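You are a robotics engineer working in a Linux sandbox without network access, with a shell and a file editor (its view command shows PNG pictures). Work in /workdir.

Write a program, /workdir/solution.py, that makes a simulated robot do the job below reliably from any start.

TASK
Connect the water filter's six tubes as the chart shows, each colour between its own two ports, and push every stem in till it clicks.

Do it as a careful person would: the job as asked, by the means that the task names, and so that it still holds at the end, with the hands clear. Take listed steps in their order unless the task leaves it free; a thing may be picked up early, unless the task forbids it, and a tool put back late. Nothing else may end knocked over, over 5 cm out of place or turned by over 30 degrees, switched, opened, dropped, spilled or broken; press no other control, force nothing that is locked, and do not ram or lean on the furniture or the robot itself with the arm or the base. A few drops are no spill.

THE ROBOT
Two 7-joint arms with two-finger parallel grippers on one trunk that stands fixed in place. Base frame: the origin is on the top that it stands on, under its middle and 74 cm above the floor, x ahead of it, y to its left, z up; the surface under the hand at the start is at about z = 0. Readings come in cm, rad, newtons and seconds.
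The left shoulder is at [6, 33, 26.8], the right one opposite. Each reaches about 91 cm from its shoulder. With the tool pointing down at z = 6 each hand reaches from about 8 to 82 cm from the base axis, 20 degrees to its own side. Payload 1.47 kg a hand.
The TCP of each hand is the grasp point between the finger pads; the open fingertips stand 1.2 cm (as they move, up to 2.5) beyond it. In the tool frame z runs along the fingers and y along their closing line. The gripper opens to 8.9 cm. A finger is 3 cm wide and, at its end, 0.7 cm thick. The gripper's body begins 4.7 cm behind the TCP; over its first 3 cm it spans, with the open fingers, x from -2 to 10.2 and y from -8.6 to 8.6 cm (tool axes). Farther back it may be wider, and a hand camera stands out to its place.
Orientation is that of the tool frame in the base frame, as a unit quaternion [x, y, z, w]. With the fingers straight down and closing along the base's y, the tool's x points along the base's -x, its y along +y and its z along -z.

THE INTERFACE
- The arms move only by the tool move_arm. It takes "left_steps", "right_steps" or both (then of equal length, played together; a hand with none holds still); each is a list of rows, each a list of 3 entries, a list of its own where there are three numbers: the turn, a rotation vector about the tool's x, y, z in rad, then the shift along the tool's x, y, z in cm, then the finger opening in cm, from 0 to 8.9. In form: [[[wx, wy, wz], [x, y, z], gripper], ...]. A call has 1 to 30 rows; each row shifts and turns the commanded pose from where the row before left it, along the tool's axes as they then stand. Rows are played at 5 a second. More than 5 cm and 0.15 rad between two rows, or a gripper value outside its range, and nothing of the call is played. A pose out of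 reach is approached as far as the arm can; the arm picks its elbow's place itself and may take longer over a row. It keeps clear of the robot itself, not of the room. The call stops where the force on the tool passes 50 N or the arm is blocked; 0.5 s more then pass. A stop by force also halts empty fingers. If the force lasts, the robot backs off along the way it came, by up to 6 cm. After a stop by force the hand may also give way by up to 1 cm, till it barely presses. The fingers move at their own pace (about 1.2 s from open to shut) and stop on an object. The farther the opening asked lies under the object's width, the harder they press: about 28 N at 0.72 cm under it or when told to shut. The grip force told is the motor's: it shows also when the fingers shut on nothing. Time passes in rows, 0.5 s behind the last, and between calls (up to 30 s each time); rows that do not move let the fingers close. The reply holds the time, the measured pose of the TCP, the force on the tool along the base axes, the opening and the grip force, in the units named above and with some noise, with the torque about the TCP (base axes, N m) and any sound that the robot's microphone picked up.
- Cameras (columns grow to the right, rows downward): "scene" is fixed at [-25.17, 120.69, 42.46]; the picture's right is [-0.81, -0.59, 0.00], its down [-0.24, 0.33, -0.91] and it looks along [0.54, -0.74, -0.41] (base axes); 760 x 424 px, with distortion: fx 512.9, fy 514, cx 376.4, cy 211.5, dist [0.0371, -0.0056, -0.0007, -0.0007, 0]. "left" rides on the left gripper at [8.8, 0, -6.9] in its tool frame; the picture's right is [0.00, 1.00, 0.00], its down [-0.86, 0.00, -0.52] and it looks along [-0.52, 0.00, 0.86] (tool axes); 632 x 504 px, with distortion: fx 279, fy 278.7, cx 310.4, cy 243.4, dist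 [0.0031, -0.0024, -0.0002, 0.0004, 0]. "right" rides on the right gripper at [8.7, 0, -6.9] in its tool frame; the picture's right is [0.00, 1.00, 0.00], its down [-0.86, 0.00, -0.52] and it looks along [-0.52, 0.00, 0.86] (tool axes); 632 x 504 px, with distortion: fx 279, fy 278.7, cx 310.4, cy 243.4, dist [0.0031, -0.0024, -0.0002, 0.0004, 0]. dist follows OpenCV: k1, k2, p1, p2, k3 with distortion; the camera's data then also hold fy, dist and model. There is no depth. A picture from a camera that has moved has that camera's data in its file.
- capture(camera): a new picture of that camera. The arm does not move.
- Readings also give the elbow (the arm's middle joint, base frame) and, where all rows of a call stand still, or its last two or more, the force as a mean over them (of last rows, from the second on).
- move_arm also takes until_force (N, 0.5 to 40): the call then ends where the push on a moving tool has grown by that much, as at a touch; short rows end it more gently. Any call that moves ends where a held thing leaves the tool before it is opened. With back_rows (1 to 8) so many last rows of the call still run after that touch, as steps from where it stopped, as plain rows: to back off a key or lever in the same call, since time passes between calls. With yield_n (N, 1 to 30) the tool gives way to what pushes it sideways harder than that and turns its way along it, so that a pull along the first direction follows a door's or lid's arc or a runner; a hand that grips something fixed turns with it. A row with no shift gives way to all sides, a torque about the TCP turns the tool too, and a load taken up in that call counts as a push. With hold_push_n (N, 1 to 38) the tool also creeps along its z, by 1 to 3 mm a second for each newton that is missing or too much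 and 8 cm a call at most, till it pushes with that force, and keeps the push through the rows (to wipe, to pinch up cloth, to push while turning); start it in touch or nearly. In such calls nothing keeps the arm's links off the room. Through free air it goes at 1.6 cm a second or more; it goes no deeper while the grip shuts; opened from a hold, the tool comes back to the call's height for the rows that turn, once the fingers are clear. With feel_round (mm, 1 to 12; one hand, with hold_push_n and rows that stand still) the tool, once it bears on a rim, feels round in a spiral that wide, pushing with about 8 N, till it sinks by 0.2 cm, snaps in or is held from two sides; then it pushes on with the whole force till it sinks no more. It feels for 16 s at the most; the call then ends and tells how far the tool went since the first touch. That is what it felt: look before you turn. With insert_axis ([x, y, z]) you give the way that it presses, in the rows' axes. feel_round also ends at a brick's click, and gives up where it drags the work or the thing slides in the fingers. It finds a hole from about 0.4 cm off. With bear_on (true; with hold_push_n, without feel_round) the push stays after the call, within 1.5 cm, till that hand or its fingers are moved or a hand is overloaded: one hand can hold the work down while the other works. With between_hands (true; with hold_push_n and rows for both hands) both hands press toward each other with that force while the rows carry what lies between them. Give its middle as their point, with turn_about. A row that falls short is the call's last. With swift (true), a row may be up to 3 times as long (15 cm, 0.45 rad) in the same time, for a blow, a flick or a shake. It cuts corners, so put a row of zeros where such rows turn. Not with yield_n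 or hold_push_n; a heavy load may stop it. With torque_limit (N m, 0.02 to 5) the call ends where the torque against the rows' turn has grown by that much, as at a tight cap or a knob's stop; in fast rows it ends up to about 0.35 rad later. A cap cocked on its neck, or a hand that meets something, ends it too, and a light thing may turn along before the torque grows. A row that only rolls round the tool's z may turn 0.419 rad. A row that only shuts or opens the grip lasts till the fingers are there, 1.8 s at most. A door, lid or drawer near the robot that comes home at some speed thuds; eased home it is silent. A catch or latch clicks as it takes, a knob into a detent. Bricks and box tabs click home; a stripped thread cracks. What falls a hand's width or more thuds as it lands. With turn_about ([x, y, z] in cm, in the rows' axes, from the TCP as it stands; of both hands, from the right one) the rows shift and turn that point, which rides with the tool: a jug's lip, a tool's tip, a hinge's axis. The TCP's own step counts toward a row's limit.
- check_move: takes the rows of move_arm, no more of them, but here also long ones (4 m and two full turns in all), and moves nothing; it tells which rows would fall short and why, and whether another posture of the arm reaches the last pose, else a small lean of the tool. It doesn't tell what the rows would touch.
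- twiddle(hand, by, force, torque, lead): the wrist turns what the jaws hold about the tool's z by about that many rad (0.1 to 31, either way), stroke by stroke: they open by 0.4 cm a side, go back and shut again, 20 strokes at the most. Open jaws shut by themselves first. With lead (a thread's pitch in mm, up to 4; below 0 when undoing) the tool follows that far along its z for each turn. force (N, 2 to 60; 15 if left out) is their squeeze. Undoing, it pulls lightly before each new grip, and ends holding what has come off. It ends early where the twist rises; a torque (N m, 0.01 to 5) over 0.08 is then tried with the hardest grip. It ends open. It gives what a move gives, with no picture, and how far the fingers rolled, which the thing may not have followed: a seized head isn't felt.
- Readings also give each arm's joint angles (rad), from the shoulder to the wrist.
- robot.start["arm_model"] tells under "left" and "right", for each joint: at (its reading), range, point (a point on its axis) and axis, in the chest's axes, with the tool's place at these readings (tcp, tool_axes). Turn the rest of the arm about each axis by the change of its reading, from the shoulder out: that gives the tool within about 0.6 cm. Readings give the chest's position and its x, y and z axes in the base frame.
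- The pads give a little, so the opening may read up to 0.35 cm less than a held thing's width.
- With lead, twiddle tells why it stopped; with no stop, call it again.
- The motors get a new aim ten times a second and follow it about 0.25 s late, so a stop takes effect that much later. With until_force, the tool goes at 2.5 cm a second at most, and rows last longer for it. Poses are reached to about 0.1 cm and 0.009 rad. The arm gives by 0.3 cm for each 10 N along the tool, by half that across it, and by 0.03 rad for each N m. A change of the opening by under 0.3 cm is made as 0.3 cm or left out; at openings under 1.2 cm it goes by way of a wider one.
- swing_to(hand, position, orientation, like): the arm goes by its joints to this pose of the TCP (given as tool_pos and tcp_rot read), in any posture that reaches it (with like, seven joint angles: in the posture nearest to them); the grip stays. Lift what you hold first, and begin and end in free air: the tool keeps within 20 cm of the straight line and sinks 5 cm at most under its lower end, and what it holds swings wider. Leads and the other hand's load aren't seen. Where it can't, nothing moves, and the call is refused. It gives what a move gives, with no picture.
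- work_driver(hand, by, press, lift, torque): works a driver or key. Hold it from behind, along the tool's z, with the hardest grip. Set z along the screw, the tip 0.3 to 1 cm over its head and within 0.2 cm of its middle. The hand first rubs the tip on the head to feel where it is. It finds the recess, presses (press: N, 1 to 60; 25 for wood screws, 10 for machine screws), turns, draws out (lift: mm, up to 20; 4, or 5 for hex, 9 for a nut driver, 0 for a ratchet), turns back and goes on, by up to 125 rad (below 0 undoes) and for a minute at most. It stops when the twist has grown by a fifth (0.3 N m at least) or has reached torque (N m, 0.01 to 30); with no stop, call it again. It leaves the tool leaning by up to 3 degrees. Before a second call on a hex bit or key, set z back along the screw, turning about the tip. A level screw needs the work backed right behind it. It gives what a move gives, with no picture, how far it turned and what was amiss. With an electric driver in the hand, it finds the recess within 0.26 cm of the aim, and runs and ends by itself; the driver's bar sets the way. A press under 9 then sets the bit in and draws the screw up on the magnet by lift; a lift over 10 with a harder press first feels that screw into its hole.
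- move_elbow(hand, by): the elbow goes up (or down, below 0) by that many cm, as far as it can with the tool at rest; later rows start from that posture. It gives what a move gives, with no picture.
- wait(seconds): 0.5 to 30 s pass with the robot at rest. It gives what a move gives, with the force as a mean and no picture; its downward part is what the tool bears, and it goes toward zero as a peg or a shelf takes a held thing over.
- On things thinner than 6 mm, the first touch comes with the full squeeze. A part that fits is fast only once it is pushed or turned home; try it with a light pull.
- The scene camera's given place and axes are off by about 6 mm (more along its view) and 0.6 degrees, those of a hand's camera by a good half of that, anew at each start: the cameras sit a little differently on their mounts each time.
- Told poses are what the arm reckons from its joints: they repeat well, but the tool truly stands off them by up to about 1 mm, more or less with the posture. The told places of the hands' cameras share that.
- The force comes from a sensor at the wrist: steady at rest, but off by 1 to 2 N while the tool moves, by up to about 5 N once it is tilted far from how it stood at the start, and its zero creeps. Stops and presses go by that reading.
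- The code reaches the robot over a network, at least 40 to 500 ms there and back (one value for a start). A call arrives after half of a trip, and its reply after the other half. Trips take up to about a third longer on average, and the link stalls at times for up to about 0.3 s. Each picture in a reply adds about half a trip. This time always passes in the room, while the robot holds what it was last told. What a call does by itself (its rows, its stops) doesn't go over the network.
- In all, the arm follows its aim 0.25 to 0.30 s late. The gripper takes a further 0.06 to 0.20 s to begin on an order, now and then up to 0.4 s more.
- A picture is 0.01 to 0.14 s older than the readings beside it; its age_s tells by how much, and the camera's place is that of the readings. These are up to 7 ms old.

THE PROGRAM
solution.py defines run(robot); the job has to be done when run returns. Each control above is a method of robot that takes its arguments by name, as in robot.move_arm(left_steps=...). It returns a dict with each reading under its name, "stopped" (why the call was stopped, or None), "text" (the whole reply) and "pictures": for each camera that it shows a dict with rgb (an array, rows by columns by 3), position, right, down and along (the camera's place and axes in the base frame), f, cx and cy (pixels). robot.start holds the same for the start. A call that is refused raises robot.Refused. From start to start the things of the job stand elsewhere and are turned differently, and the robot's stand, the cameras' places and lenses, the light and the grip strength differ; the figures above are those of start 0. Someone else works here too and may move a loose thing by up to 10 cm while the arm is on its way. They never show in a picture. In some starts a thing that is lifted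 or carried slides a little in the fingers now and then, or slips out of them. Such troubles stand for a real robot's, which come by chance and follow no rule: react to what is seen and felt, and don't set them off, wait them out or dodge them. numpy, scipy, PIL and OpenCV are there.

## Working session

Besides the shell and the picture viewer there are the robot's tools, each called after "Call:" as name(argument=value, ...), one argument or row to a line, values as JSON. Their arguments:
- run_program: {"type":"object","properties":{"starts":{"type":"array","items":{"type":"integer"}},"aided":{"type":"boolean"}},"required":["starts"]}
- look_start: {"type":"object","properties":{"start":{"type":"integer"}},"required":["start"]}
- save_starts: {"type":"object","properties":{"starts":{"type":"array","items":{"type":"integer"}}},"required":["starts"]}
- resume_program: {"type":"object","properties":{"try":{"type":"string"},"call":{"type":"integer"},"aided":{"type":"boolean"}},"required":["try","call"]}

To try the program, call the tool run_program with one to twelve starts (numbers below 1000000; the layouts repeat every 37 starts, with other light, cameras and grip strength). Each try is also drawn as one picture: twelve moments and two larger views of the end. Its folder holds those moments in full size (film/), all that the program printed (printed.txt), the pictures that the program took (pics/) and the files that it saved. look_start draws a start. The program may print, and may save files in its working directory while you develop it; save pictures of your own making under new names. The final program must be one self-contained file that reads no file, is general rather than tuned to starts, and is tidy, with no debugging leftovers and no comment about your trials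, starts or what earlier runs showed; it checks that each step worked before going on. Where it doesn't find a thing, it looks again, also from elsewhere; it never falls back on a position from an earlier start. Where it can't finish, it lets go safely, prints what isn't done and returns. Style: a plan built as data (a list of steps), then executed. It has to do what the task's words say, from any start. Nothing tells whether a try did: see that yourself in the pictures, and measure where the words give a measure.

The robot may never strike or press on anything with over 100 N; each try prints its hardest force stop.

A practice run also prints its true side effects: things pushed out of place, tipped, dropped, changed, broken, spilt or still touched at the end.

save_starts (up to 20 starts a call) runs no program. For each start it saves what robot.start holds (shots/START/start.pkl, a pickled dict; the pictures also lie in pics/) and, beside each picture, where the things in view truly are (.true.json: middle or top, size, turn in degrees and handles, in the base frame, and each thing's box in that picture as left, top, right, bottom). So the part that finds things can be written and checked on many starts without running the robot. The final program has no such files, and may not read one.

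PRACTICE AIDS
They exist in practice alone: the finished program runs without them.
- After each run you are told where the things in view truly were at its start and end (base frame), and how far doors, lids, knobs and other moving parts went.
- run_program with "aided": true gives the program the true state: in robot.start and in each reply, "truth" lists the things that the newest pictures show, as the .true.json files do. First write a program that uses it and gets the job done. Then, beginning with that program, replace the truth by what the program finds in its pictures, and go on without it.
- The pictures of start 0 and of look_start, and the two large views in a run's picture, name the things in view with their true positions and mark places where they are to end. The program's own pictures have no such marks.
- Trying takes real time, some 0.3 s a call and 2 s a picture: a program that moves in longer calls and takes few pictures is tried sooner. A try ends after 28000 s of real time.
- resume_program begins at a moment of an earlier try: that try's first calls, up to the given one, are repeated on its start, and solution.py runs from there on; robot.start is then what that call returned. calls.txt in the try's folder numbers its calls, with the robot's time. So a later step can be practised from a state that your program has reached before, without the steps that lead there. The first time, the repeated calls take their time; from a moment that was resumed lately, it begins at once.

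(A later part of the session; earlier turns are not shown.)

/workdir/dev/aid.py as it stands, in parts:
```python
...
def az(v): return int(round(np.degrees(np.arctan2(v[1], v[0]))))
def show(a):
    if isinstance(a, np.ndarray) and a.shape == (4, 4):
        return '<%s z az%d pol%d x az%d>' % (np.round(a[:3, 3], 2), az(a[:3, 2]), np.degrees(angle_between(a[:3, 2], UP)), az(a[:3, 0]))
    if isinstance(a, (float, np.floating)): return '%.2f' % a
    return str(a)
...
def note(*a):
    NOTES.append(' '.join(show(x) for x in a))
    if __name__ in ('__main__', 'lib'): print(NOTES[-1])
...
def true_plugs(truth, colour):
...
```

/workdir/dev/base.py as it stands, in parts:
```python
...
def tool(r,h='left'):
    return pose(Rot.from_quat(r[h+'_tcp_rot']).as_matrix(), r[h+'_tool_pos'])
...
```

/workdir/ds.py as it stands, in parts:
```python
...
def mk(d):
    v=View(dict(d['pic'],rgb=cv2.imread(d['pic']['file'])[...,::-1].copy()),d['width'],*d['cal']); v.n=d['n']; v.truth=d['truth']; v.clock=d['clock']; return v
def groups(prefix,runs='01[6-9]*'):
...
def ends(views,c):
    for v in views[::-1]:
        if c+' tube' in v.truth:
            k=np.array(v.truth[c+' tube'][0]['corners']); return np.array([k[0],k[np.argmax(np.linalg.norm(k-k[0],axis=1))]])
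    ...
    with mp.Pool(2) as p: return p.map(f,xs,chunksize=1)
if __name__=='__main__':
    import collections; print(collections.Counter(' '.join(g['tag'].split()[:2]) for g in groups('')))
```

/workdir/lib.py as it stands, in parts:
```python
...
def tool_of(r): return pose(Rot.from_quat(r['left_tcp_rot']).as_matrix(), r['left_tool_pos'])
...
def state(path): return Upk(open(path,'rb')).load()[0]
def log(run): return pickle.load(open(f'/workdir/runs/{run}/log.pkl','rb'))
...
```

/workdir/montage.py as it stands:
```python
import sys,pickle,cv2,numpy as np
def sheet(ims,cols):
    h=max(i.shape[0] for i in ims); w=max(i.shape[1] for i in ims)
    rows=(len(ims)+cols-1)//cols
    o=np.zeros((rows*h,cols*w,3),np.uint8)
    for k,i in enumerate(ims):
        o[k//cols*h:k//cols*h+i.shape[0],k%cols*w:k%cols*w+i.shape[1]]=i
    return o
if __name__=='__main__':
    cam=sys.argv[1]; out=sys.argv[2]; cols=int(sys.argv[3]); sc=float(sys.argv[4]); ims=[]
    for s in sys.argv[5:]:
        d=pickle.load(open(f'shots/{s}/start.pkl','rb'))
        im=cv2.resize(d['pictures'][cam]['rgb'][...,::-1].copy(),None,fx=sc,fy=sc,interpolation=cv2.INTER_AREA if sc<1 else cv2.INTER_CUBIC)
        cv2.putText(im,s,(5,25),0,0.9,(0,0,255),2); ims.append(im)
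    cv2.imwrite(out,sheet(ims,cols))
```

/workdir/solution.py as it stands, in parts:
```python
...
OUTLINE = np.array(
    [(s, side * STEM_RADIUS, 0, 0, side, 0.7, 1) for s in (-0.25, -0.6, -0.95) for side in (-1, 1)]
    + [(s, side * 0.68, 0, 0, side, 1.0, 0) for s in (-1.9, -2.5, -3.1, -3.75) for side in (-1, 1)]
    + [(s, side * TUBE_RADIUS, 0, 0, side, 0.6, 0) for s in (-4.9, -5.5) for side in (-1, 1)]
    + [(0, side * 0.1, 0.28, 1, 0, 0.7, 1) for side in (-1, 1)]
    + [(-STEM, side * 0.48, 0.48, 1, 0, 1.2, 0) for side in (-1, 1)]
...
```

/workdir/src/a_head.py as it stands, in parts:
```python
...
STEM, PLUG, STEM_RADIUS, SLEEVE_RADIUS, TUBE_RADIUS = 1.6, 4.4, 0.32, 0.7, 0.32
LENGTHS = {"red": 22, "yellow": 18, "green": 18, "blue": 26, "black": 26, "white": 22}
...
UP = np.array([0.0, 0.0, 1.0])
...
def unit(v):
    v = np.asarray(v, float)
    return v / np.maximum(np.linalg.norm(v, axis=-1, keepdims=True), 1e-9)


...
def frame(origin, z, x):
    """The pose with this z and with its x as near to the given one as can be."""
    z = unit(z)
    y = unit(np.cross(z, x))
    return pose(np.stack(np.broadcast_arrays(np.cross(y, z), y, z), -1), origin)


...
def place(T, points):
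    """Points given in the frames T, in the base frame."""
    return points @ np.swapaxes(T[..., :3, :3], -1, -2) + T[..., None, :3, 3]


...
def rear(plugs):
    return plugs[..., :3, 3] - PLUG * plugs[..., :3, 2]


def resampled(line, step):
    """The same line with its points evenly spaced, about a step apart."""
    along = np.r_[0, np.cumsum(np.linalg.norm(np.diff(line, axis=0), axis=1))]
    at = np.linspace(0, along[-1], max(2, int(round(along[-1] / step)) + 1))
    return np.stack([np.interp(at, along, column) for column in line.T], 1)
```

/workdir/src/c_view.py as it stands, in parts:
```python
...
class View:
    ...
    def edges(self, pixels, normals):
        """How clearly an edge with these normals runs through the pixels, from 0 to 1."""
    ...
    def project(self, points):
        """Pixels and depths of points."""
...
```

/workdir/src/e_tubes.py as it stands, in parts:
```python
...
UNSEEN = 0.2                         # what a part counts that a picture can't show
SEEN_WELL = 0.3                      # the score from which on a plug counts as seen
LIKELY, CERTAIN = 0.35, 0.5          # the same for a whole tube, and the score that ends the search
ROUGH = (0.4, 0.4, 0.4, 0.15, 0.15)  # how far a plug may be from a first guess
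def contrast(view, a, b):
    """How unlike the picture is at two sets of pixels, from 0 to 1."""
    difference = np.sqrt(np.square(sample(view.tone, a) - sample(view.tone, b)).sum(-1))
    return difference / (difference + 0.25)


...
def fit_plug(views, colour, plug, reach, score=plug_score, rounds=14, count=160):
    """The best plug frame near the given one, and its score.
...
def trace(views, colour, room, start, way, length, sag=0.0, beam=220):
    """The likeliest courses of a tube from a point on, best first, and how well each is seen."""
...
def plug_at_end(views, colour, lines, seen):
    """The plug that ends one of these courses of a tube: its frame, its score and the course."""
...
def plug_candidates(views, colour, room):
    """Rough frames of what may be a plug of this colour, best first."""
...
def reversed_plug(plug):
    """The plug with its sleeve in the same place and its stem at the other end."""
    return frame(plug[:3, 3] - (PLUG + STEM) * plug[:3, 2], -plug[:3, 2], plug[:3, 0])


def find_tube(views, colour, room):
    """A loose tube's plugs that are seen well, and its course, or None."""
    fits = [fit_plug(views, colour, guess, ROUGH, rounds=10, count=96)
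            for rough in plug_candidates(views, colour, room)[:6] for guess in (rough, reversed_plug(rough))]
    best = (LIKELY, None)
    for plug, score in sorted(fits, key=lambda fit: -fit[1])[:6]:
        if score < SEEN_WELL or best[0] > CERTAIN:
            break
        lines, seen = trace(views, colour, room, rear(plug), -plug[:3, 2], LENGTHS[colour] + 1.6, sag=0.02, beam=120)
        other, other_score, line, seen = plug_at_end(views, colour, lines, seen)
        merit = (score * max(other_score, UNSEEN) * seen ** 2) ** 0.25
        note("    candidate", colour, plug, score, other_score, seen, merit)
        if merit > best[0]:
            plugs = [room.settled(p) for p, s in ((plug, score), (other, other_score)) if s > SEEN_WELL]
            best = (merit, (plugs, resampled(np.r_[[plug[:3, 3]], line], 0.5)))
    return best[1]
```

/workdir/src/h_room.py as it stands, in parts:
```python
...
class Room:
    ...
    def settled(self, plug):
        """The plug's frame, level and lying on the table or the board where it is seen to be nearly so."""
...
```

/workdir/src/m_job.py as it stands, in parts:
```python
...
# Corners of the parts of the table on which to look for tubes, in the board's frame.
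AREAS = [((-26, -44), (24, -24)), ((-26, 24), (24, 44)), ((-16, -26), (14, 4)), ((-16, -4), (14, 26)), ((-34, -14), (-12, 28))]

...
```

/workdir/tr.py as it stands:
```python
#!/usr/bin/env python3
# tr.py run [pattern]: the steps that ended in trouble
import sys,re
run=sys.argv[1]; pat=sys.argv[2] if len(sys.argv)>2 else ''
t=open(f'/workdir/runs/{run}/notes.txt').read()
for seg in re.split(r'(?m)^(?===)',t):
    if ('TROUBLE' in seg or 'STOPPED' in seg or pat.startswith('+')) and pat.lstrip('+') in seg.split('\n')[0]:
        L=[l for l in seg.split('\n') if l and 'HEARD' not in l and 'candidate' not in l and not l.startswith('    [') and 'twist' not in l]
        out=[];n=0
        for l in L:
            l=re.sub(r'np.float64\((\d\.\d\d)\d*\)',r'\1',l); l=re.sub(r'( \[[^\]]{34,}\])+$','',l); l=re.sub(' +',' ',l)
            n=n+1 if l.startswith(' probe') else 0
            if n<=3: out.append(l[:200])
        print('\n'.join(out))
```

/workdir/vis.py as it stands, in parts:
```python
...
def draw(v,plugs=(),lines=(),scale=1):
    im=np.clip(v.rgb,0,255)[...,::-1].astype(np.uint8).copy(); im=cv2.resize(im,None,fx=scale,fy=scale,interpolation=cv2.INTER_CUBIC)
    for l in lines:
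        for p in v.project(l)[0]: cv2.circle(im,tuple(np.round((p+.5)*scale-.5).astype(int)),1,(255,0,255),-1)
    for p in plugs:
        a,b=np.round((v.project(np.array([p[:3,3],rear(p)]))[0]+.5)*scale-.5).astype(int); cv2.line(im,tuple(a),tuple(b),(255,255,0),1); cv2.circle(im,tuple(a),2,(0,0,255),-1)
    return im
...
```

```bash
cd /workdir && export OMP_NUM_THREADS=1 OPENBLAS_NUM_THREADS=1; python3 - <<'EOF'
p='src/e_tubes.py'; s=open(p).read()
a=s.index('def find_tube(')
s=s[:a]+'''def find_tube(views, colour, room):
    """A loose tube's plugs that are seen well, and its course, or None."""

    def far_end(plug):
        courses = trace(views, colour, room, rear(plug), -plug[:3, 2], LENGTHS[colour] + 1.6, sag=0.02, beam=120)
        return plug_at_end(views, colour, *courses)

    fits = [fit_plug(views, colour, guess, ROUGH, rounds=10, count=96)
            for rough in plug_candidates(views, colour, room)[:6] for guess in (rough, reversed_plug(rough))]
    best = (LIKELY, None)
    for plug, score in sorted(fits, key=lambda fit: -fit[1])[:6]:
        if score < SEEN or best[0] > CERTAIN:
            break
        other, other_score, line, seen = far_end(plug)
        if other_score > score + 0.08:
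            plug, score = other, other_score
            other, other_score, line, seen = far_end(plug)
        merit = (score * max(other_score, UNSEEN) * seen ** 2) ** 0.25
        note("    candidate", colour, plug, score, other_score, seen, merit)
        if merit > best[0]:
            plugs = [room.settled(p) for p, s in ((plug, score), (other, other_score)) if s > max(SEEN, 0.7 * score)]
            best = (merit, (plugs, resampled(np.r_[[plug[:3, 3]], line], 0.5)))
    return best[1]
'''
s=s.replace("SEEN_WELL = 0.3                      #","SEEN = 0.32                          #").replace("LIKELY, CERTAIN = 0.35, 0.5  ","LIKELY, CERTAIN = 0.44, 0.54 ")
open(p,'w').write(s)
p='src/m_job.py'; s=open(p).read()
s=s.replace("AREAS = [((-26, -44), (24, -24)), ((-26, 24), (24, 44)),","AREAS = [((-26, 24), (24, 44)), ((-26, -44), (24, -24)),")
open(p,'w').write(s)
EOF
cat > t24.py <<'EOF'
from ds import *
import lib
lib.note=lambda *a:print(' '.join(show(x) for x in a))
g=[g for g in groups('find_loose') if g['run'].endswith('start24') and g['views'][0]['n']==26][0]
job=state(g['state'][0]); V=[mk(d) for d in g['views'][:2]]; P,l=find_tube(V,'white',job.room); print(ends(V,'white'),[rear(p) for p in P])
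ims=[]
for v in V:
    im=draw(v,P,[l],2); c=(v.project(l.mean(0))[0]*2).astype(int); x0=max(0,c[0]-320); y0=max(0,c[1]-240); ims.append(cv2.copyMakeBorder(im,0,480,0,640,0)[y0:y0+480,x0:x0+640])
cv2.imwrite('v/a.png',np.hstack(ims))
EOF
python3 t24.py
```

```text
    candidate white <[11.32 21.29  3.93] z az-18 pol64 x az160> 0.53 0.25 0.18 0.26
    candidate white <[33.41 13.87  1.07] z az-18 pol91 x az-108> 0.69 0.60 0.61 0.63
[[ 9.1 21.8  0.7]
 [29.4 15.1  0.7]] [array([29.23, 15.23,  1.16]), array([ 9.48, 21.74,  1.35])]
```

View /workdir/v/a.png

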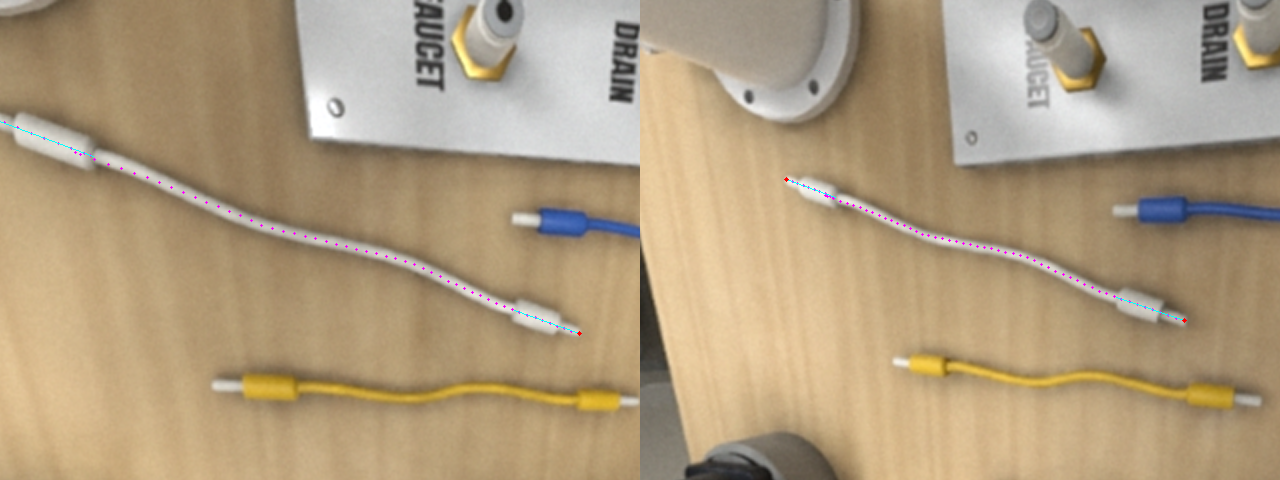

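```bash
cd /workdir && grep -h "held" runs/016*/notes.txt | wc -l; grep "held" runs/016*/notes.txt | python3 -c "
import sys,re,numpy as np
for l in sys.stdin:
    m=re.search(r'held ([\d.]+) \[(.*?)\] \[(.*?)\](?: +TRUE in hand tip \[(.*?)\] ang \[(.*?)\])?',l); F=lambda s:np.array(s.split(),float)
    if abs(F(m[2])[2])>.28 or (m[4] and abs(F(m[4])[2])>.28): print(re.sub(' +',' ',l[9:].strip().replace('/notes.txt:','')))
"; python3 tr.py 016_start7 +white | head -40
```

```text
127
start0 held 0.62 [ 0.01 0.01 -0.4 ] [0.26 1.21] TRUE in hand tip [ 0.04 -0.03 -0.06] ang [ 0.03 -0.01] w 1.39
start0 held 0.37 [0. 0.29 0.53] [-0.01 6.61] w 1.39
start0 held 0.40 [ 0. 0.33 -0.04] [0.02 6.33] TRUE in hand tip [-1.26 -1.52 -1.44] ang [-32.7 -41.15] w 1.39
start1 held 0.60 [ 0. -0.05 -0.75] [ 0.17 -0.88] TRUE in hand tip [-0.08 0. 0. ] ang [-1.05 0.24] w 1.40
start1 held 0.62 [-0.04 -0.01 -0.53] [-0.48 -0.18] TRUE in hand tip [-0.11 -0.06 0.08] ang [ 0.67 -0.55] w 1.36
start13 held 0.60 [-0.01 -0.03 -0.6 ] [-0.04 0.48] TRUE in hand tip [-0.02 0.03 -0.08] ang [0.86 0.18] w 1.41
start13 held 0.35 [-0. 0.24 0.4 ] [-0.07 5.67] w 1.41
start13 held 0.34 [ 0. 0.1 -0.31] [0.02 2.99] TRUE in hand tip [-0.34 0.05 -0.05] ang [-1.08 1.85] w 1.41
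start13 held 0.49 [-0.01 -0.09 -0.91] [-0.02 -0.4 ] TRUE in hand tip [ 0.21 0.03 -0.08] ang [-0.11 -0.08] w 1.35
start2 held 0.56 [ 0.01 -0. -0.51] [0.32 0.6 ] TRUE in hand tip [ 0.68 -0.01 -0.14] ang [10.68 -1.18] w 1.40
start2 held 0.39 [-0. -0.14 -0.01] [-0.09 -2.21] TRUE in hand tip [-0.64 -1.75 -0.99] ang [-14.41 -45.44] w 1.40
start21 held 0.59 [ 0.02 0.03 -0.41] [0.41 1.63] TRUE in hand tip [-0.07 -0.02 -0.04] ang [-1.32 0.07] w 1.36
start21 held 0.38 [0.01 0.29 0.49] [0.16 6.38] w 1.40
== plug_in white polisher out faucet at call 126 clock 233.90 real 608.59
 loose white <[53.3 17.4 0.7] z az6 pol90 x az6> <[23.64 14.43 0.7 ] z az-174 pol90 x az96>
first white polisher out 0.85 0.27 <[0.29 0. 4.69] z az0 pol26 x az0> <[23.64 14.43 0.7 ] z az-174 pol90 x az168> <[39.97 35.41 4.58] z az-180 pol180 x az60>
 last look <[23.58 14.47 0.67] z az-174 pol90 x az179> 0.68 [0.67, 0.69] moved [-0.03 0.05 0.05]
w 1.40
 held 0.40 [0. 0.09 0.51] [0.12 5.08] w 1.40
 probe [0. 0. 0.] -> [-0.13 -0.01 -0.83] [-0.4 -1.2 1.1]
 push 0.94 [-2.57 -1.54 5.2 ] 1.40
 push 1.05 [-1.94 -2.02 9.35] 1.40
 push 1.21 [-4.39 -0.92 12.16] 1.40
 push 1.22 [-7.15 0.59 23.05] 1.40
 push 1.38 [-7.06 -0.19 27.43] 1.40
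 push 1.76 [-4.28 0.26 22.47] 1.40
 push 2.02 [-5.11 0.84 25.9 ] 1.40
 push 2.39 [-3.97 2.29 24.95] 1.40
 push 2.62 [-4.46 2.35 26.7 ] 1.40
TROUBLE 160 the stem did not click
lay 3.56 <[20. 13.49 0.93] z az-180 pol90 x az0>
== plug_in white polisher out faucet at call 168 clock 323.00 real 884.25
 loose white <[51.36 15.67 0.74] z az4 pol89 x az-176> <[21.65 13.38 0.72] z az-175 pol90 x az95>
first white polisher out 0.46 0.46 <[0.29 0. 4.69] z az0 pol26 x az0> <[21.65 13.38 0.72] z az-175 pol90 x az-179> <[39.97 35.41 4.58] z az-180 pol180 x az-45>
 last look <[21.55 13.46 0.67] z az-174 pol91 x az-176> 0.65 [0.62, 0.64] moved [-0.05 0.09 0.09]
w 1.40
 held 0.30 [0.01 0.02 0.67] [0.06 0.73] w 1.40
 probe [ 0. 0. -0.] -> [-0.14 0.06 -0.84] [-1.1 -0.7 0. ]
 push 0.94 [-3.44 -0.32 2.55] 1.40
 push 1.17 [-2.86 0. 5.31] 1.40
 push 1.47 [-2.53 -0.16 5.78] 1.40
 push 1.60 [-3.91 0.14 11.52] 1.40
 push 1.71 [-5.24 -0.76 17.14] 1.40
 push 2.03 [-3.54 0.14 15.44] snap 1.40
w 1.40
== plug_in white faucet polisher out at call 203 clock 388.90 real 1083.18
 free white <[28.29 41.7 30.81] z az-137 pol11 x az90> 0.55 0.52 [0.65 0.59]
second white faucet 2.91 <[-3.13 0. 3.26] z az180 pol62 x az-180> <[28.29 41.7 30.81] z az-137 pol11 x az-76> <[27.38 27.5 4.58] z az-178 pol180 x az-90>
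 across <[27.57 42.04 31.24] z az-113 pol18 x az-75> 0.26 drift 0.02
TROUBLE 216 the plug is not where it was
== plug_in white faucet polisher out at call 218 clock 415.90 real 1140.99
 free white <[24.07 47.15 21.46] z az144 pol85 x az54> 0.60 0.55 [0.63 0.7 ]
second white faucet 1.90 <[1.74 0. 4.47] z az0 pol32 x az0> <[24.07 47.15 21.46] z az144 pol85 x az-123> <[27.38 27.5 4.58] z az6 pol180 x az-60>Traceback (most recent call last):
  File "<string>", line 5, in <module>
    if abs(F(m[2])[2])>.28 or (m[4] and abs(F(m[4])[2])>.28): print(re.sub(' +',' ',l[9:].strip().replace('/notes.txt:','')))
             ~^^^
TypeError: 'NoneType' object is not subscriptable
```

```bash
cd /workdir && export OMP_NUM_THREADS=1 OPENBLAS_NUM_THREADS=1; cat > t25.py <<'EOF'
from ds import *
F=lambda s:np.array(s.split(),float)
def cases():
  out=[]
  for r in sorted(glob.glob('runs/01[6-9]*')):
    t=open(r+'/notes.txt').read(); L={e[0]:e for e in log(r[5:])}; job=state(sorted(glob.glob(r+'/state*.pkl'))[-1]); G=groups('insert',r[5:])
    for seg in re.split(r'(?m)^(?===)',t):
        m=re.search(r'(?m)^(first|second) (\w+) ([a-z ]+) [\d. ]+ <\[(.*?)\] z az(-?\d+) pol(\d+).*?<.*?> <.*?x az(-?\d+)>',seg); s=re.search(r'HEARD (\d+) snap',seg)
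        if not m or ' held ' not in seg: continue
        n0=int(re.search(r'at call (\d+)',seg)[1]); g=[g for g in G if g['views'][0]['n']>n0][0]
        ln=np.radians(int(m[6])*(1 if m[5]=='0' else -1)); tip=F(m[4]); along=np.array([np.sin(ln),0,np.cos(ln)]); hold=frame(tip,along,np.sign(ln)*np.array([np.cos(ln),0,-np.sin(ln)]))
        need=np.nan
        if s: T=tool_of(L[int(s[1])][3]); need=(place(T,tip[None])[0]-job.room.ports[m[3]]+STEM*UP)[2]
        v=g['views'][0]; P=true_plugs(v['truth'],m[2]); tr=np.nan
        if P:
            w=mk(v).tool@hold; p=min(P,key=lambda p:np.linalg.norm(p[:3,3]-w[:3,3])); d=(p[:3,3]-w[:3,3])@w[:3,:3]
            if np.linalg.norm(d)<3: tr=d[2]
        out.append((r[9:],m[2],np.degrees(ln),hold,v,need,tr))
  return out
if __name__=='__main__':
    C=cases(); pickle.dump(C,open('v/held.pkl','wb')); print(len(C))
EOF
python3 t25.py
cat > t26.py <<'EOF'
from ds import *
C=pickle.load(open('v/held.pkl','rb'))
def slide(view,hold):
    along, aside, slant, out_along, out_aside, weight, stem = OUTLINE.T[..., None]
    plug=view.tool@hold
    S=np.arange(-1.5,1.0,0.05); Y=np.array([-0.1,-0.05,0,0.05,0.1])
    tips=place(plug,np.array([(0,y,s) for s in S for y in Y])); ways=np.tile(plug[:3,2],(len(tips),1))
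    rays = unit(tips - 2.2 * ways - view.eye)
    sides, facing = unit(np.cross(ways, rays))[:, None], (ways * rays).sum(1)[:, None, None]
    axis = tips[:, None] + (along + slant * np.abs(facing)) * ways[:, None]
    outline, depth = view.project(axis + aside * sides)
    forward = np.cross(rays[:, None], sides)
    normal = unit(view.project(axis + aside * sides + 0.1 * (out_along * forward + out_aside * sides))[0] - outline)
    e=view.edges(outline,normal)*np.sqrt(contrast(view,outline-1.4*normal,outline+1.4*normal))
    return S,e.reshape(len(S),len(Y),-1)
if __name__=='__main__':
  ims=[]; R=[]
  for run,c,ln,hold,d,need,tr in C:
    v=mk(d); S,e=slide(v,hold); w=OUTLINE[:,5]*(OUTLINE[:,1]**2<.4)
    sc=(e@w/w.sum()).max(1); k=sc.argmax(); near=sc[np.abs(S)<.2].max()
    R.append((ln,S[k],sc[k],near,need,tr))
    if abs(S[k])>.22 or abs(need)>.3 or abs(tr)>.25:
        print(run,c,'%d'%ln,np.array(R[-1][1:]))
        if ln>0 and len(ims)<12:
            im=draw(v,[v.tool@hold],[],3); q=(v.project((v.tool@hold)[:3,3])[0]*3).astype(int); ims.append(im[q[1]-100:q[1]+260,q[0]-130:q[0]+130])
  R=np.array(R); P=R[R[:,0]>0]; print(len(P),np.nanmedian(P,0),np.nanpercentile(np.abs(P[:,1]-P[:,5]),[50,90,99]))
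  cv2.imwrite('v/a.png',sheet(ims,6))
EOF
python3 t26.py
```

```text
126
start0 green 34 [ 0.1   0.65  0.65 -0.61  0.14]
start0 green -62 [-0.6   0.38  0.33 -0.25 -0.11]
start0 white 34 [ 0.    0.63  0.63 -0.86   nan]
start0 blue -62 [-0.35  0.29  0.28 -0.16 -0.09]
start0 yellow 34 [ 0.    0.75  0.75 -0.66  0.06]
start0 yellow -62 [ 0.    0.23  0.23   nan -1.5 ]
start1 green 34 [-0.1   0.63  0.63 -0.35 -0.06]
start1 green -62 [-0.75  0.4   0.3  -0.04 -0.07]
start1 black -50 [-0.95  0.34  0.33  0.02  0.02]
start13 green -62 [-0.95  0.37  0.29 -0.05  0.03]
start13 white 26 [ 0.1   0.51  0.51 -0.69   nan]
start13 white 32 [-0.3   0.58  0.49 -0.04 -0.1 ]
start13 yellow -75 [-1.05  0.35  0.32 -0.13  0.03]
start2 green -62 [-0.9   0.34  0.25   nan -0.08]
start2 green -62 [-0.35  0.36  0.35  0.02  0.09]
start2 white 26 [ 0.    0.63  0.63 -0.33   nan]
start2 yellow -62 [ 0.6   0.27  0.23   nan -0.9 ]
start21 green -62 [-0.45  0.38  0.35  0.09  0.06]
start21 yellow -50 [-0.3   0.35  0.34   nan -1.46]
start21 red 26 [-0.25  0.55  0.52 -0.2  -0.24]
start21 red 32 [-0.2   0.57  0.57 -0.28 -0.28]
start24 green -62 [-0.7   0.38  0.32 -0.1   0.13]
start24 white 34 [-0.05  0.65  0.65 -0.62   nan]
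start35 white 34 [ 0.    0.64  0.64 -0.65   nan]
start35 yellow -75 [-0.95  0.36  0.34 -0.05  0.03]
start5 green -62 [-0.3   0.35  0.35  0.05  0.18]
start7 green -62 [-1.15  0.39  0.31  0.08  0.11]
start7 yellow -75 [-1.45  0.41  0.3   0.07  0.16]
start7 black 34 [-0.2   0.68  0.68 -0.19 -0.3 ]
start7 red 26 [-0.25  0.58  0.55 -0.09 -0.14]
start9 green -62 [-0.95  0.31  0.26   nan -0.09]
start9 green -62 [ 0.9   0.39  0.34 -0.17 -0.05]
start9 white 34 [ 0.05  0.69  0.69 -0.73   nan]
start9 white -62 [0.25 0.34 0.33 0.09  nan]
start9 yellow -75 [-1.05  0.29  0.28   nan  0.08]
101 [32.    0.    0.63  0.63 -0.04 -0.01] [0.04 0.1  0.2 ]
```

```bash
cd /workdir && cat > t27.py <<'EOF'
from lib import *
import re
F=lambda s:np.array(s.split(),float)
for r in sorted(glob.glob('runs/016*')):
    t=open(r+'/notes.txt').read(); out=[]
    for seg in re.split(r'(?m)^(?===)',t):
        P=re.findall(r'push ([\d.]+) \[(.*?)\] (.*)',seg); m=re.search(r'(?m)^(first|second) (\w+) ([a-z ]+) [\d. ]+ <\[(.*?)\] z az(-?\d+) pol(\d+)',seg)
        if not P or not m: continue
        f=np.array([F(p[1]) for p in P]); ln=int(m[6])*(1 if m[5]=='0' else -1)
        out.append('%s%d:%.0f/%.0f@%.1f%s'%(m[2][0] if m[2]!='black' else 'k',ln,f[:,2].max(),np.linalg.norm(f[:,:2],axis=1).max(),float(P[-1][0]),'' if 'snap' in P[-1][2] else 'X'))
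    g=[e[3]['left_grip_force'] for e in log(r[5:]) if 1.3<e[3].get('left_width',0)<1.45]
    print(r[9:],'grip %.0f'%np.median(g),' '.join(out))
EOF
python3 t27.py; python3 tr.py 016_start0 +green | head -32
```

```text
start0 grip 28 g34:25/5@2.3 g-62:10/3@1.9 w26:28/9@2.8X w34:29/5@2.4 b34:18/5@1.6 b-62:17/2@1.8 y34:24/6@2.2 k34:12/3@1.7 r34:11/3@1.6 r32:26/7@1.7
start1 grip 28 g34:23/3@1.9 g-62:19/2@1.6 w34:13/3@1.6 b34:11/2@1.7 b59:23/3@1.7 y26:20/5@1.7 y59:23/4@1.6 k26:9/2@1.7 k-50:22/4@1.6 r26:11/3@1.6 r32:11/5@1.7
start13 grip 28 g34:18/3@1.6 g-62:17/4@1.6 w34:27/5@2.6X w26:27/7@2.3 w32:26/3@1.5 b34:19/4@1.6 b32:18/3@1.6 y26:17/6@1.5 y-75:13/4@1.6 k26:18/5@1.6 k32:13/3@1.5 r26:10/3@1.5 r32:16/3@1.6
start2 grip 28 g34:10/3@1.6 g-62:45/5@2.0X g-62:15/3@1.6 w26:28/6@1.9 w45:23/4@1.6 b34:18/3@1.6 b32:11/2@1.6 y34:14/4@1.6 k26:16/3@1.6 k32:9/4@1.5 r26:14/3@1.6 r45:17/4@1.6
start21 grip 28 g34:13/5@1.5 g-62:11/3@1.5 w26:25/5@2.7X w34:14/3@1.6 b34:15/3@1.6 b59:26/4@1.6 y34:23/7@1.6 k26:9/3@1.5 k45:20/3@1.6 r26:14/5@1.6 r32:25/7@1.6
start24 grip 28 g34:21/4@1.7 g-62:19/4@1.7 w34:25/6@2.3 w32:23/3@1.7 b34:20/4@1.6 b32:9/2@1.5 y26:17/6@1.7 y-75:43/6@1.9X y32:11/3@1.5 k26:16/4@1.6 k32:13/4@1.5 r34:9/4@1.5 r32:16/4@1.5
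start35 grip 28 g34:17/3@1.6 g-62:17/3@1.7 w34:25/5@2.5 w-62:11/3@1.6 b26:20/5@1.7 b32:20/6@1.7 y26:16/5@1.7 y-75:17/2@1.7 k26:17/5@1.7 k32:11/3@1.7 r26:15/4@1.7 r32:13/4@1.5
start5 grip 28 g34:13/2@1.6 g-62:21/4@1.6 w34:22/6@2.2 w45:11/3@1.5 b34:11/4@1.6 b32:20/4@1.7 y26:11/4@1.5 y-75:21/5@1.7 k26:11/4@1.6 r26:10/3@1.5 r32:12/4@1.6
start7 grip 28 g34:9/3@1.6 g-62:11/3@1.5 w26:27/7@2.6X w26:17/5@2.0 w32:31/8@1.6 b34:11/3@1.5 b32:22/4@1.6 y26:17/8@1.3 y-75:13/3@1.6 k34:15/5@1.6 k32:9/3@1.6 r26:26/6@1.6 r32:14/3@1.6
start9 grip 28 g34:24/5@1.6 g-62:12/4@0.5X g-62:21/3@1.8 w34:25/6@2.5 w-62:12/2@1.5 b34:14/2@1.6 b32:16/4@1.6 y26:17/5@1.6 y-75:43/6@1.9X y32:17/6@1.6 k26:15/4@1.5 k32:15/2@1.6 r26:16/4@1.6 r45:26/5@1.7
== plug_in green membrane in carbon out at call 23 clock 39.50 real 92.25
 loose green <[17.5 83.96 0.77] z az-176 pol89 x az4> <[43.32 85.32 0.69] z az4 pol90 x az-86>
first green membrane in 3.03 6.76 <[0.91 0. 5.01] z az0 pol34 x az0> <[43.32 85.32 0.69] z az4 pol90 x az14> <[22.5 44.24 4.78] z az-180 pol180 x az120>
 last look <[43.31 85.28 0.74] z az4 pol88 x az-179> 0.65 [0.71, 0.71] moved [ 0.05 0.04 -0.01]
 TRUE in hand tip [-0.05 -0.04 -0.05] ang [-1.28 -0.31] w 1.39
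 held 0.61 [-0. 0.13 0.12] [-0.03 0.31] TRUE in hand tip [0.14 0.03 0.14] ang [ 1.11 -0.23] w 1.39
 probe [0. 0. 0.] -> [ 0.06 0.01 -0.31] [ 0. 0.3 -0.4]
 push 0.31 [2.43 0.11 2.71] 1.39
 push 0.59 [3.35 0.32 2.73] 1.39
 push 0.66 [ 1.04 -0.11 3.9 ] 1.39
 push 0.77 [-0.02 -1.07 7.19] 1.39
 push 1.14 [ 0.16 -1.73 7.32] 1.39
 push 1.14 [ 1.55 -3.68 16.26] 1.39
 push 1.21 [-0.87 -4.65 23.76] 1.39
 push 1.59 [-0.76 -4.57 23.76] 1.39
 push 1.86 [ 1.15 -4.07 24.58] 1.39
 push 2.32 [ 0.73 -0.64 17. ] snap 1.39
 TRUE in hand tip [-0. -0.09 -0.55] ang [ 1.09 -0.32] w 1.39
== plug_in green carbon out membrane in at call 73 clock 128.70 real 350.27
 free green <[22.12 46.29 30.27] z az100 pol8 x az90> 0.69 0.77 [0.72 0.73]
second green carbon out 2.06 <[-3.13 0. 3.26] z az180 pol62 x az-180> <[22.12 46.29 30.27] z az100 pol8 x az-49> <[22.5 53.04 4.78] z az-86 pol180 x az60>
 across <[22.24 46.33 30.32] z az75 pol10 x az-49> 0.72 drift 0.00
REFUSED 87 swing_to it found no way there; nothing moved
 last look <[22.2 46.27 30.39] z az96 pol7 x az-49> 0.58 [0.75] moved [ 0.03 -0.07 0.06]
 TRUE in hand tip [-0.06 -0.14 -0.09] ang [-1.56 -3.73] w 1.39
 held 0.62 [ 0.01 0.01 -0.4 ] [0.26 1.21] TRUE in hand tip [ 0.04 -0.03 -0.06] ang [ 0.03 -0.01] w 1.39
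 probe [0. 0. 0.] -> [ 0.01 -0.08 -0.43] [ 0. 0.3 -0.4]
 push 0.41 [-0.61 -2.8 3.82] 1.39
 push 0.70 [ 0.03 -2.2 1.59] 1.39
 push 0.90 [-0.32 -1.87 2.94] 1.39
 push 1.15 [-0.53 -1.52 2.89] 1.39
 push 1.38 [-1.22 -1.28 6.94] 1.39
```

```bash
cd /workdir && cat > t28.py <<'EOF'
from ds import *
C=pickle.load(open('v/held.pkl','rb'))
sel=[('start2','green',-62),('start24','yellow',-75),('start9','yellow',-75),('start0','green',34),('start7','white',26),('start21','yellow',34),('start21','blue',59)]
for run,c,ln,hold,d,need,tr in C:
    if (run,c,int(ln)) not in sel: continue
    sel.remove((run,c,int(ln)))
    L=[e for e in log('016_'+run) if e[0]>d['n']]; job=state(sorted(glob.glob('runs/016_'+run+'/state*.pkl'))[-1]); print(run,c,int(ln))
    f0=None; w=mk(d).tool@hold; P=true_plugs(d['truth'],c)
    if P: p=min(P,key=lambda p:np.linalg.norm(p[:3,3]-w[:3,3])); print('  true ang',np.degrees(p[:3,2]@w[:3,:2]))
    for n,name,k,r,_ in L:
        if not k['tag'].startswith('insert') or name!='move_arm': break
        if 'left_mean force' not in r: continue
        F=np.array(r['left_mean force']); M=np.array(r['left_moment'])*100; T=tool_of(r); pl=T@hold
        if f0 is None: f0,m0=F,M; continue
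        pt=pl[:3,3]-0.6*pl[:3,2]; m=M-m0+np.cross(T[:3,3]-pt,F-f0)
        print('  depth %.2f'%(6.25-pl[2,3]),'F',(F-f0)@w[:3,:3],'M',(m@w[:3,:3]).round(1),'ang',np.degrees(pl[:3,2]@w[:3,:2]),r.get('heard') or '')
print(r['text'])
EOF
python3 t28.py
```

```text
start0 green 34
  true ang [ 1.2 -0.2]
  depth 0.07 F [-1.13  2.17 -2.7 ] M [-1.5  1.9 -0.5] ang [ 0.07 -0.29] 
  depth 0.35 F [-1.41  3.07 -2.72] M [-3.2  2.3 -1.7] ang [ 0.07 -0.29] 
  depth 0.42 F [-0.63  0.86 -3.9 ] M [-1.1  2.2 -1.2] ang [ 0.13 -0.41] 
  depth 0.52 F [-0.94 -0.53 -7.19] M [-2.3  2.5 -0.1] ang [-0.1  -0.58] 
  depth 0.89 F [-1.6  -0.71 -7.32] M [-6.5  9.2 -2.4] ang [-0.   -0.63] 
  depth 0.90 F [ -4.02  -0.45 -16.25] M [-2.5 10.5 -1. ] ang [-0.41 -0.4 ] 
  depth 0.97 F [ -3.67  -3.01 -23.76] M [-11.3  12.   -2.4] ang [-0.53 -0.33] 
  depth 1.34 F [ -3.66  -2.87 -23.76] M [-10.5  13.4  -2.1] ang [-0.59 -0.42] 
  depth 1.62 F [ -4.18  -0.97 -24.57] M [-5.  16.  -0.1] ang [-0.72 -0.22] 
  depth 2.08 F [ -0.98   0.37 -17.  ] M [-1.8  8.3 -0.3] ang [-0.18 -0.28] snap
start2 green -62
  true ang [10.73 -1.12]
  depth 1.03 F [ 5.    0.04 -2.21] M [ 1.7 -4.7  2.1] ang [ 0.13 -0.17] 
  depth 1.37 F [ 4.34  1.38 -1.58] M [  0.3 -12.2  -0. ] ang [0.03 0.  ] 
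  depth 1.62 F [ 2.73 -0.43 -4.6 ] M [-0.7 -9.9  0.4] ang [-0.12 -0.13] 
  depth 1.61 F [  2.26  -3.38 -14.82] M [ -5.1 -13.4   0. ] ang [-0.59 -0.33] 
  depth 1.62 F [  0.45  -2.62 -23.76] M [ -3.9 -14.1  -1. ] ang [-0.99 -0.15] 
  depth 1.62 F [  1.12  -2.94 -32.41] M [ -4.4 -14.5  -0.5] ang [-1.02 -0.1 ] 
  depth 1.74 F [  0.17  -3.51 -37.8 ] M [ -4.3 -10.7   1.6] ang [-1.3  -0.02] 
  depth 2.05 F [ -0.17  -1.87 -38.96] M [-0.2 -8.8  5.1] ang [-1.33  0.03] 
  depth 2.17 F [  0.22  -3.44 -44.63] M [ -5.5 -10.8   9.7] ang [-1.49  0.12] 
start21 blue 59
  true ang [1.42 0.62]
  depth 0.38 F [-2.81  1.24 -4.46] M [15.  15.1  7.8] ang [-0.71 -1.12] 
  depth 0.58 F [-2.73  2.06 -7.86] M [16.2 19.5  6.9] ang [-0.71 -1.12] 
  depth 0.70 F [-2.11  2.06 -8.05] M [22.2 20.   9.8] ang [-0.53 -1.22] 
  depth 0.95 F [-2.38  1.84 -9.8 ] M [23.9 26.6  8.5] ang [-0.6  -1.37] 
  depth 1.14 F [ -3.14   2.96 -18.49] M [34.7 42.  15.1] ang [-0.82 -1.51] 
  depth 1.23 F [ -4.03  -0.22 -24.38] M [26.1 46.1 13.7] ang [-0.89 -1.73] 
  depth 1.59 F [ -3.01   3.2  -26.19] M [42.6 63.8 19.3] ang [-0.6  -1.65] snap
start21 yellow 34
  true ang [0.86 2.82]
  depth 0.30 F [-2.73 -0.03 -0.89] M [-0.2 -1.9  0. ] ang [-0.23 -0.61] 
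  depth 0.43 F [-2.92  0.49 -2.44] M [-1.2 -3.1 -2. ] ang [-0.28 -0.49] 
  depth 0.50 F [-3.07  1.56 -4.77] M [-1.  -1.1 -0.7] ang [-0.38 -0.43] 
  depth 0.58 F [-1.87  2.35 -6.09] M [-5.5 -0.2 -3.1] ang [-0.3  -0.44] 
  depth 0.80 F [-1.87  2.53 -6.23] M [-3.5 -0.2 -2.8] ang [-0.28 -0.49] 
  depth 0.91 F [-2.19  1.43 -8.7 ] M [ 0.1 10.5 -1. ] ang [-0.24 -0.64] 
  depth 0.91 F [ -2.81   4.58 -16.31] M [ 3.7 18.2 -0.5] ang [-0.33 -0.63] 
  depth 0.91 F [ -3.66   5.49 -22.81] M [ 3.8 24.2 -1.5] ang [-0.57 -0.82] 
  depth 1.58 F [ -3.15   2.51 -16.27] M [ 2.8 13.4 -0.7] ang [-0.62 -0.84] snap
start24 yellow -75
  true ang [ 8.56 -0.92]
  depth 1.20 F [ 1.86 -0.09 -0.4 ] M [-0.2  1.7 -0.2] ang [-0.43 -0.33] 
  depth 1.46 F [ 2.87  0.32 -1.57] M [-0.8 -0.6 -0.6] ang [-0.45 -0.2 ] 
  depth 1.50 F [ 2.37 -1.69 -7.9 ] M [-3.   0.5  1.7] ang [-0.7  -0.04] 
  depth 1.51 F [  2.53  -3.3  -14.37] M [-4.   0.6  2.6] ang [-0.83  0.06] 
  depth 1.50 F [  1.42  -4.19 -20.28] M [-4.1 -3.3  4.3] ang [-1.18  0.44] 
  depth 1.51 F [  1.54  -6.04 -26.51] M [-6.3 -4.2  3.7] ang [-1.42  0.54] 
  depth 1.51 F [  2.09  -5.4  -32.09] M [-6.5 -5.9  3.6] ang [-1.62  0.8 ] 
  depth 1.71 F [  0.75  -5.2  -34.07] M [-8.8  4.6  1.8] ang [-1.65  0.88] 
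  depth 1.83 F [  1.25  -3.47 -37.3 ] M [1.1 1.8 1.2] ang [-1.89  0.98] 
  depth 1.84 F [  1.28  -5.44 -43.42] M [ 4.9 -2.3 -3.5] ang [-1.96  1.03] 
start7 white 26
  depth 0.49 F [-2.71 -1.44 -5.16] M [-2.3  4.  -0.8] ang [-0.55 -5.49] 
  depth 0.60 F [-2.89 -0.64 -9.3 ] M [-9.1  7.8 -3.2] ang [-0.5  -5.36] 
  depth 0.76 F [ -3.22  -3.3  -12.11] M [-15.5  13.9  -1. ] ang [-0.52 -5.48] 
  depth 0.78 F [ -3.49  -6.4  -23.01] M [-26.3  18.6   1.2] ang [-0.68 -5.42] 
  depth 0.94 F [ -4.2   -5.92 -27.38] M [-25.4  16.8  -1.8] ang [-1.02 -5.35] 
  depth 1.31 F [ -2.33  -3.76 -22.44] M [-21.3   8.4  -2.3] ang [-0.81 -5.26] 
  depth 1.57 F [ -2.31  -4.75 -25.88] M [-32.    4.4  -4.1] ang [-0.88 -5.14] 
  depth 1.95 F [ -0.47  -4.49 -24.96] M [-34.4   5.   -5.1] ang [-0.83 -5.01] 
  depth 2.17 F [ -0.69  -4.94 -26.71] M [-35.    8.2  -4. ] ang [-0.94 -5.05] 
start9 yellow -75
  true ang [9.7  1.22]
  depth 1.15 F [ 2.8   0.59 -1.47] M [0.6 1.7 1.8] ang [-0.39  0.05] 
  depth 1.47 F [ 3.5  -0.05 -1.67] M [0.4 0.2 1.9] ang [-0.45 -0.02] 
  depth 1.51 F [ 2.63 -0.21 -5.31] M [-0.4 -2.5 -0.3] ang [-0.71  0.17] 
  depth 1.50 F [  2.36  -2.71 -13.71] M [-0.9 -2.5  3.4] ang [-0.97  0.35] 
  depth 1.51 F [  2.28  -4.95 -20.09] M [-1.1 -3.9 -0.7] ang [-1.16  0.37] 
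  depth 1.53 F [  2.66  -4.39 -25.64] M [-1.9 -5.2 -3. ] ang [-1.41  0.57] 
  depth 1.58 F [  1.43  -5.63 -32.59] M [-1.5 -1.4 -8.8] ang [-1.67  0.76] 
  depth 1.85 F [  1.68  -3.5  -33.66] M [-0.5 -0.8 -5.8] ang [-1.46  0.92] 
  depth 1.91 F [  2.13  -4.17 -36.37] M [ 2.4 -5.9 -0.7] ang [-1.68  0.86] 
  depth 1.93 F [  1.33  -2.81 -42.55] M [10.4 -7.8 -3.9] ang [-1.95  1.07] 
clock: 774.8
left_tool_pos: [39.08, 62.44, 8.52]
left_tcp_rot: [0.629, -0.482, 0.484, 0.372]
left_wrist_force: [0.8, 0.3, -1.7]
left_moment: [-0.19, -0.03, -0.09]
left_width: 1.36
left_grip_force: 27.1
left_joint angles: [1.203, -1.47, -1.915, 1.536, -0.183, 1.649, -1.944]
left_elbow: [0.09, 62.1, 28.0]
right_tool_pos: [30.07, -31.91, 44.98]
right_tcp_rot: [0.0, 1.0, 0.0, 0.0]
right_wrist_force: [-0.2, 0.5, -0.3]
right_moment: [-0.07, -0.04, -0.01]
right_width: 8.88
right_grip_force: 0.0
right_joint angles: [0.456, -0.707, -0.206, 1.97, -0.14, 1.864, -2.883]
right_elbow: [-7.11, -40.61, 52.38]
left joints allow a turn about the tool's z of: [1.396, -5.585]
chest position: [0.02, 0.0, 26.8]
chest axes: [[1.0, 0.0, 0.0], [0.0, 1.0, 0.0], [0.0, 0.0, 1.0]]
stops so far: 1, the hardest at 50 N
```

```bash
cd /workdir && cat t12.py | head -30; grep -h -E "^  free (black|blue|red|white)" runs/016*/notes.txt | sed 's/  */ /g' | sort | awk '{print substr($0,1,70)}' | sed 's/ x az[-0-9]*//' | column -c 200; cat > t29.py <<'EOF'
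from lib import *
for r in sorted(glob.glob('runs/016*')):
    F=[]; held=False; out=[]
    for n,name,k,rep,_ in log(r[5:]):
        if name=='capture': continue
        if name=='swing_to' and 1.2<rep['left_width']<1.6: F.append(np.linalg.norm(rep['left_wrist_force']))
        elif F and rep['left_width']>1.6: out.append(max(F)); F=[]
    print(r[9:],np.round(out).astype(int))
EOF
python3 t29.py
```

```text
from lib import *
import re
def path(run,a,b,hold):
    for n,name,k,rep,_ in log(run):
        if a<=n<=b and name in('swing_to','move_arm'):
            p=tool_of(rep)@hold; print(n,name,show(p),'rear',rear(p),np.array(rep['left_joint angles']),np.array(rep['left_wrist_force']),rep['left_width'],rep['clock'])
H=hold_pose(np.radians(-62),1.5,.2)
path('016_start0',455,468,H); print(); path('016_start0',93,107,H); print()
path('016_start24',660,673,hold_pose(np.radians(32),1.7,.2)); print()
path('016_start21',396,410,LOW_HOLDS[2][0])
for r in sorted(glob.glob('runs/016*')):
    t=open(r+'/notes.txt').read(); job=state(sorted(glob.glob(r+'/state*.pkl'))[-1]); out=[]
    for c in('white','blue','black','red'):
        f=re.findall(r'first %s ([a-z ]+) [\d.]+ [\d.]+ <.*?> <.*?> <.*?x az(-?\d+)>'%c,t)
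        g=re.findall(r'free %s <\[(.*?)\] z az(-?\d+) pol(\d+)[^\n]*\n(?!  free)'%c,t)
        if f and g:
            p=np.array(g[0][0].split(),float)-job.room.ports[f[-1][0]]
            out.append('%s hand %4s hang %4d r %2.0f z %2.0f pol %3s'%(c,f[-1][1],az(p),np.hypot(*p[:2]),p[2]+6.25,g[0][2]))
    print(r[9:].ljust(8),' | '.join(out))
start0 [ 1  1  2  1  0  1  1  0  0 14 14  1  1  1]
start1 [ 1  1  1  1  1 10  1  2  1  3  1  2]
start13 [0 1 1 1 1 1 1 1 2 1 1 1 1]
start2 [ 1  2  2  1  2  2  2  2  1 14  1  2  2  2]
start21 [ 1  1  1  1  1 13  2  1 12  1  1  0  3]
start24 [ 1  1  0  1  1  1  0  1  2  2  1  1  1 34  1]
start35 [1 1 1 1 1 1 1 2 1 1 1 1]
start5 [1 4 2 1 1 1 1 1 3 1 1 1]
start7 [1 1 1 1 1 1 1 1 1 2 1 2 1 1]
start9 [1 3 2 1 3 1 2 1 1 4 2 2 2 1 2]bash: column: command not found
```

```bash
cd /workdir && export OMP_NUM_THREADS=1; sed -n '1,2p;10,$p' t12.py > t12b.py && python3 t12b.py
```

```text
Traceback (most recent call last):
  File "/workdir/t12b.py", line 3, in <module>
    path('016_start21',396,410,LOW_HOLDS[2][0])
    ^^^^
NameError: name 'path' is not defined
```

```bash
cd /workdir && export OMP_NUM_THREADS=1; sed -n '1,2p;11,$p' t12.py > t12b.py && python3 t12b.py
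```

```text
start0   white hand   90 hang  111 r  4 z 32 pol  29 | blue hand   60 hang  -97 r 24 z  7 pol 122 | black hand  -90 hang   83 r 24 z  7 pol 120 | red hand  150 hang  -54 r 18 z 25 pol  68
start1   blue hand   60 hang -119 r 24 z  7 pol 130 | black hand  -60 hang  131 r 25 z 13 pol 118 | red hand  150 hang  -44 r 18 z 25 pol  78
start13  white hand   90 hang  -21 r 19 z 21 pol  85 | blue hand   60 hang -124 r 24 z 11 pol 124 | black hand -105 hang   84 r 24 z  8 pol 124 | red hand  150 hang   11 r 18 z 24 pol  71
start2   white hand   60 hang  -62 r 20 z 21 pol  82 | blue hand   60 hang -121 r 24 z 10 pol 121 | black hand  -90 hang   70 r 23 z  7 pol 138 | red hand  150 hang  -28 r 20 z 21 pol  82
start21  blue hand   60 hang -120 r 24 z  7 pol 125 | black hand  -60 hang  123 r 24 z 12 pol 113 | red hand  150 hang  -21 r 19 z 23 pol  75
start24  white hand   60 hang  120 r  9 z 30 pol  27 | blue hand   60 hang -127 r 24 z  9 pol 129 | black hand  -90 hang   69 r 24 z  6 pol 134 | red hand  150 hang  -88 r 18 z 22 pol  80
start35  white hand   60 hang  -42 r 19 z 21 pol  85 | blue hand   60 hang -123 r 24 z 10 pol 120 | black hand  -90 hang   87 r 24 z  8 pol 122 | red hand  150 hang  -15 r 18 z 24 pol  72
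start5   white hand   60 hang  157 r  7 z 31 pol  25 | blue hand   60 hang -123 r 24 z 10 pol 120 | black hand -105 hang   67 r 18 z -0 pol 173 | red hand  150 hang   -5 r 18 z 24 pol  69
start7   white hand  -45 hang  152 r 13 z 31 pol  11 | blue hand   60 hang -115 r 24 z  8 pol 126 | black hand  -90 hang   70 r 24 z  7 pol 129 | red hand  150 hang  171 r 16 z 26 pol  68
start9   white hand   60 hang  -47 r 20 z 21 pol  85 | blue hand   60 hang -124 r 25 z 10 pol 127 | black hand  -90 hang   73 r 24 z  6 pol 133 | red hand  150 hang  -37 r 19 z 22 pol  73
```

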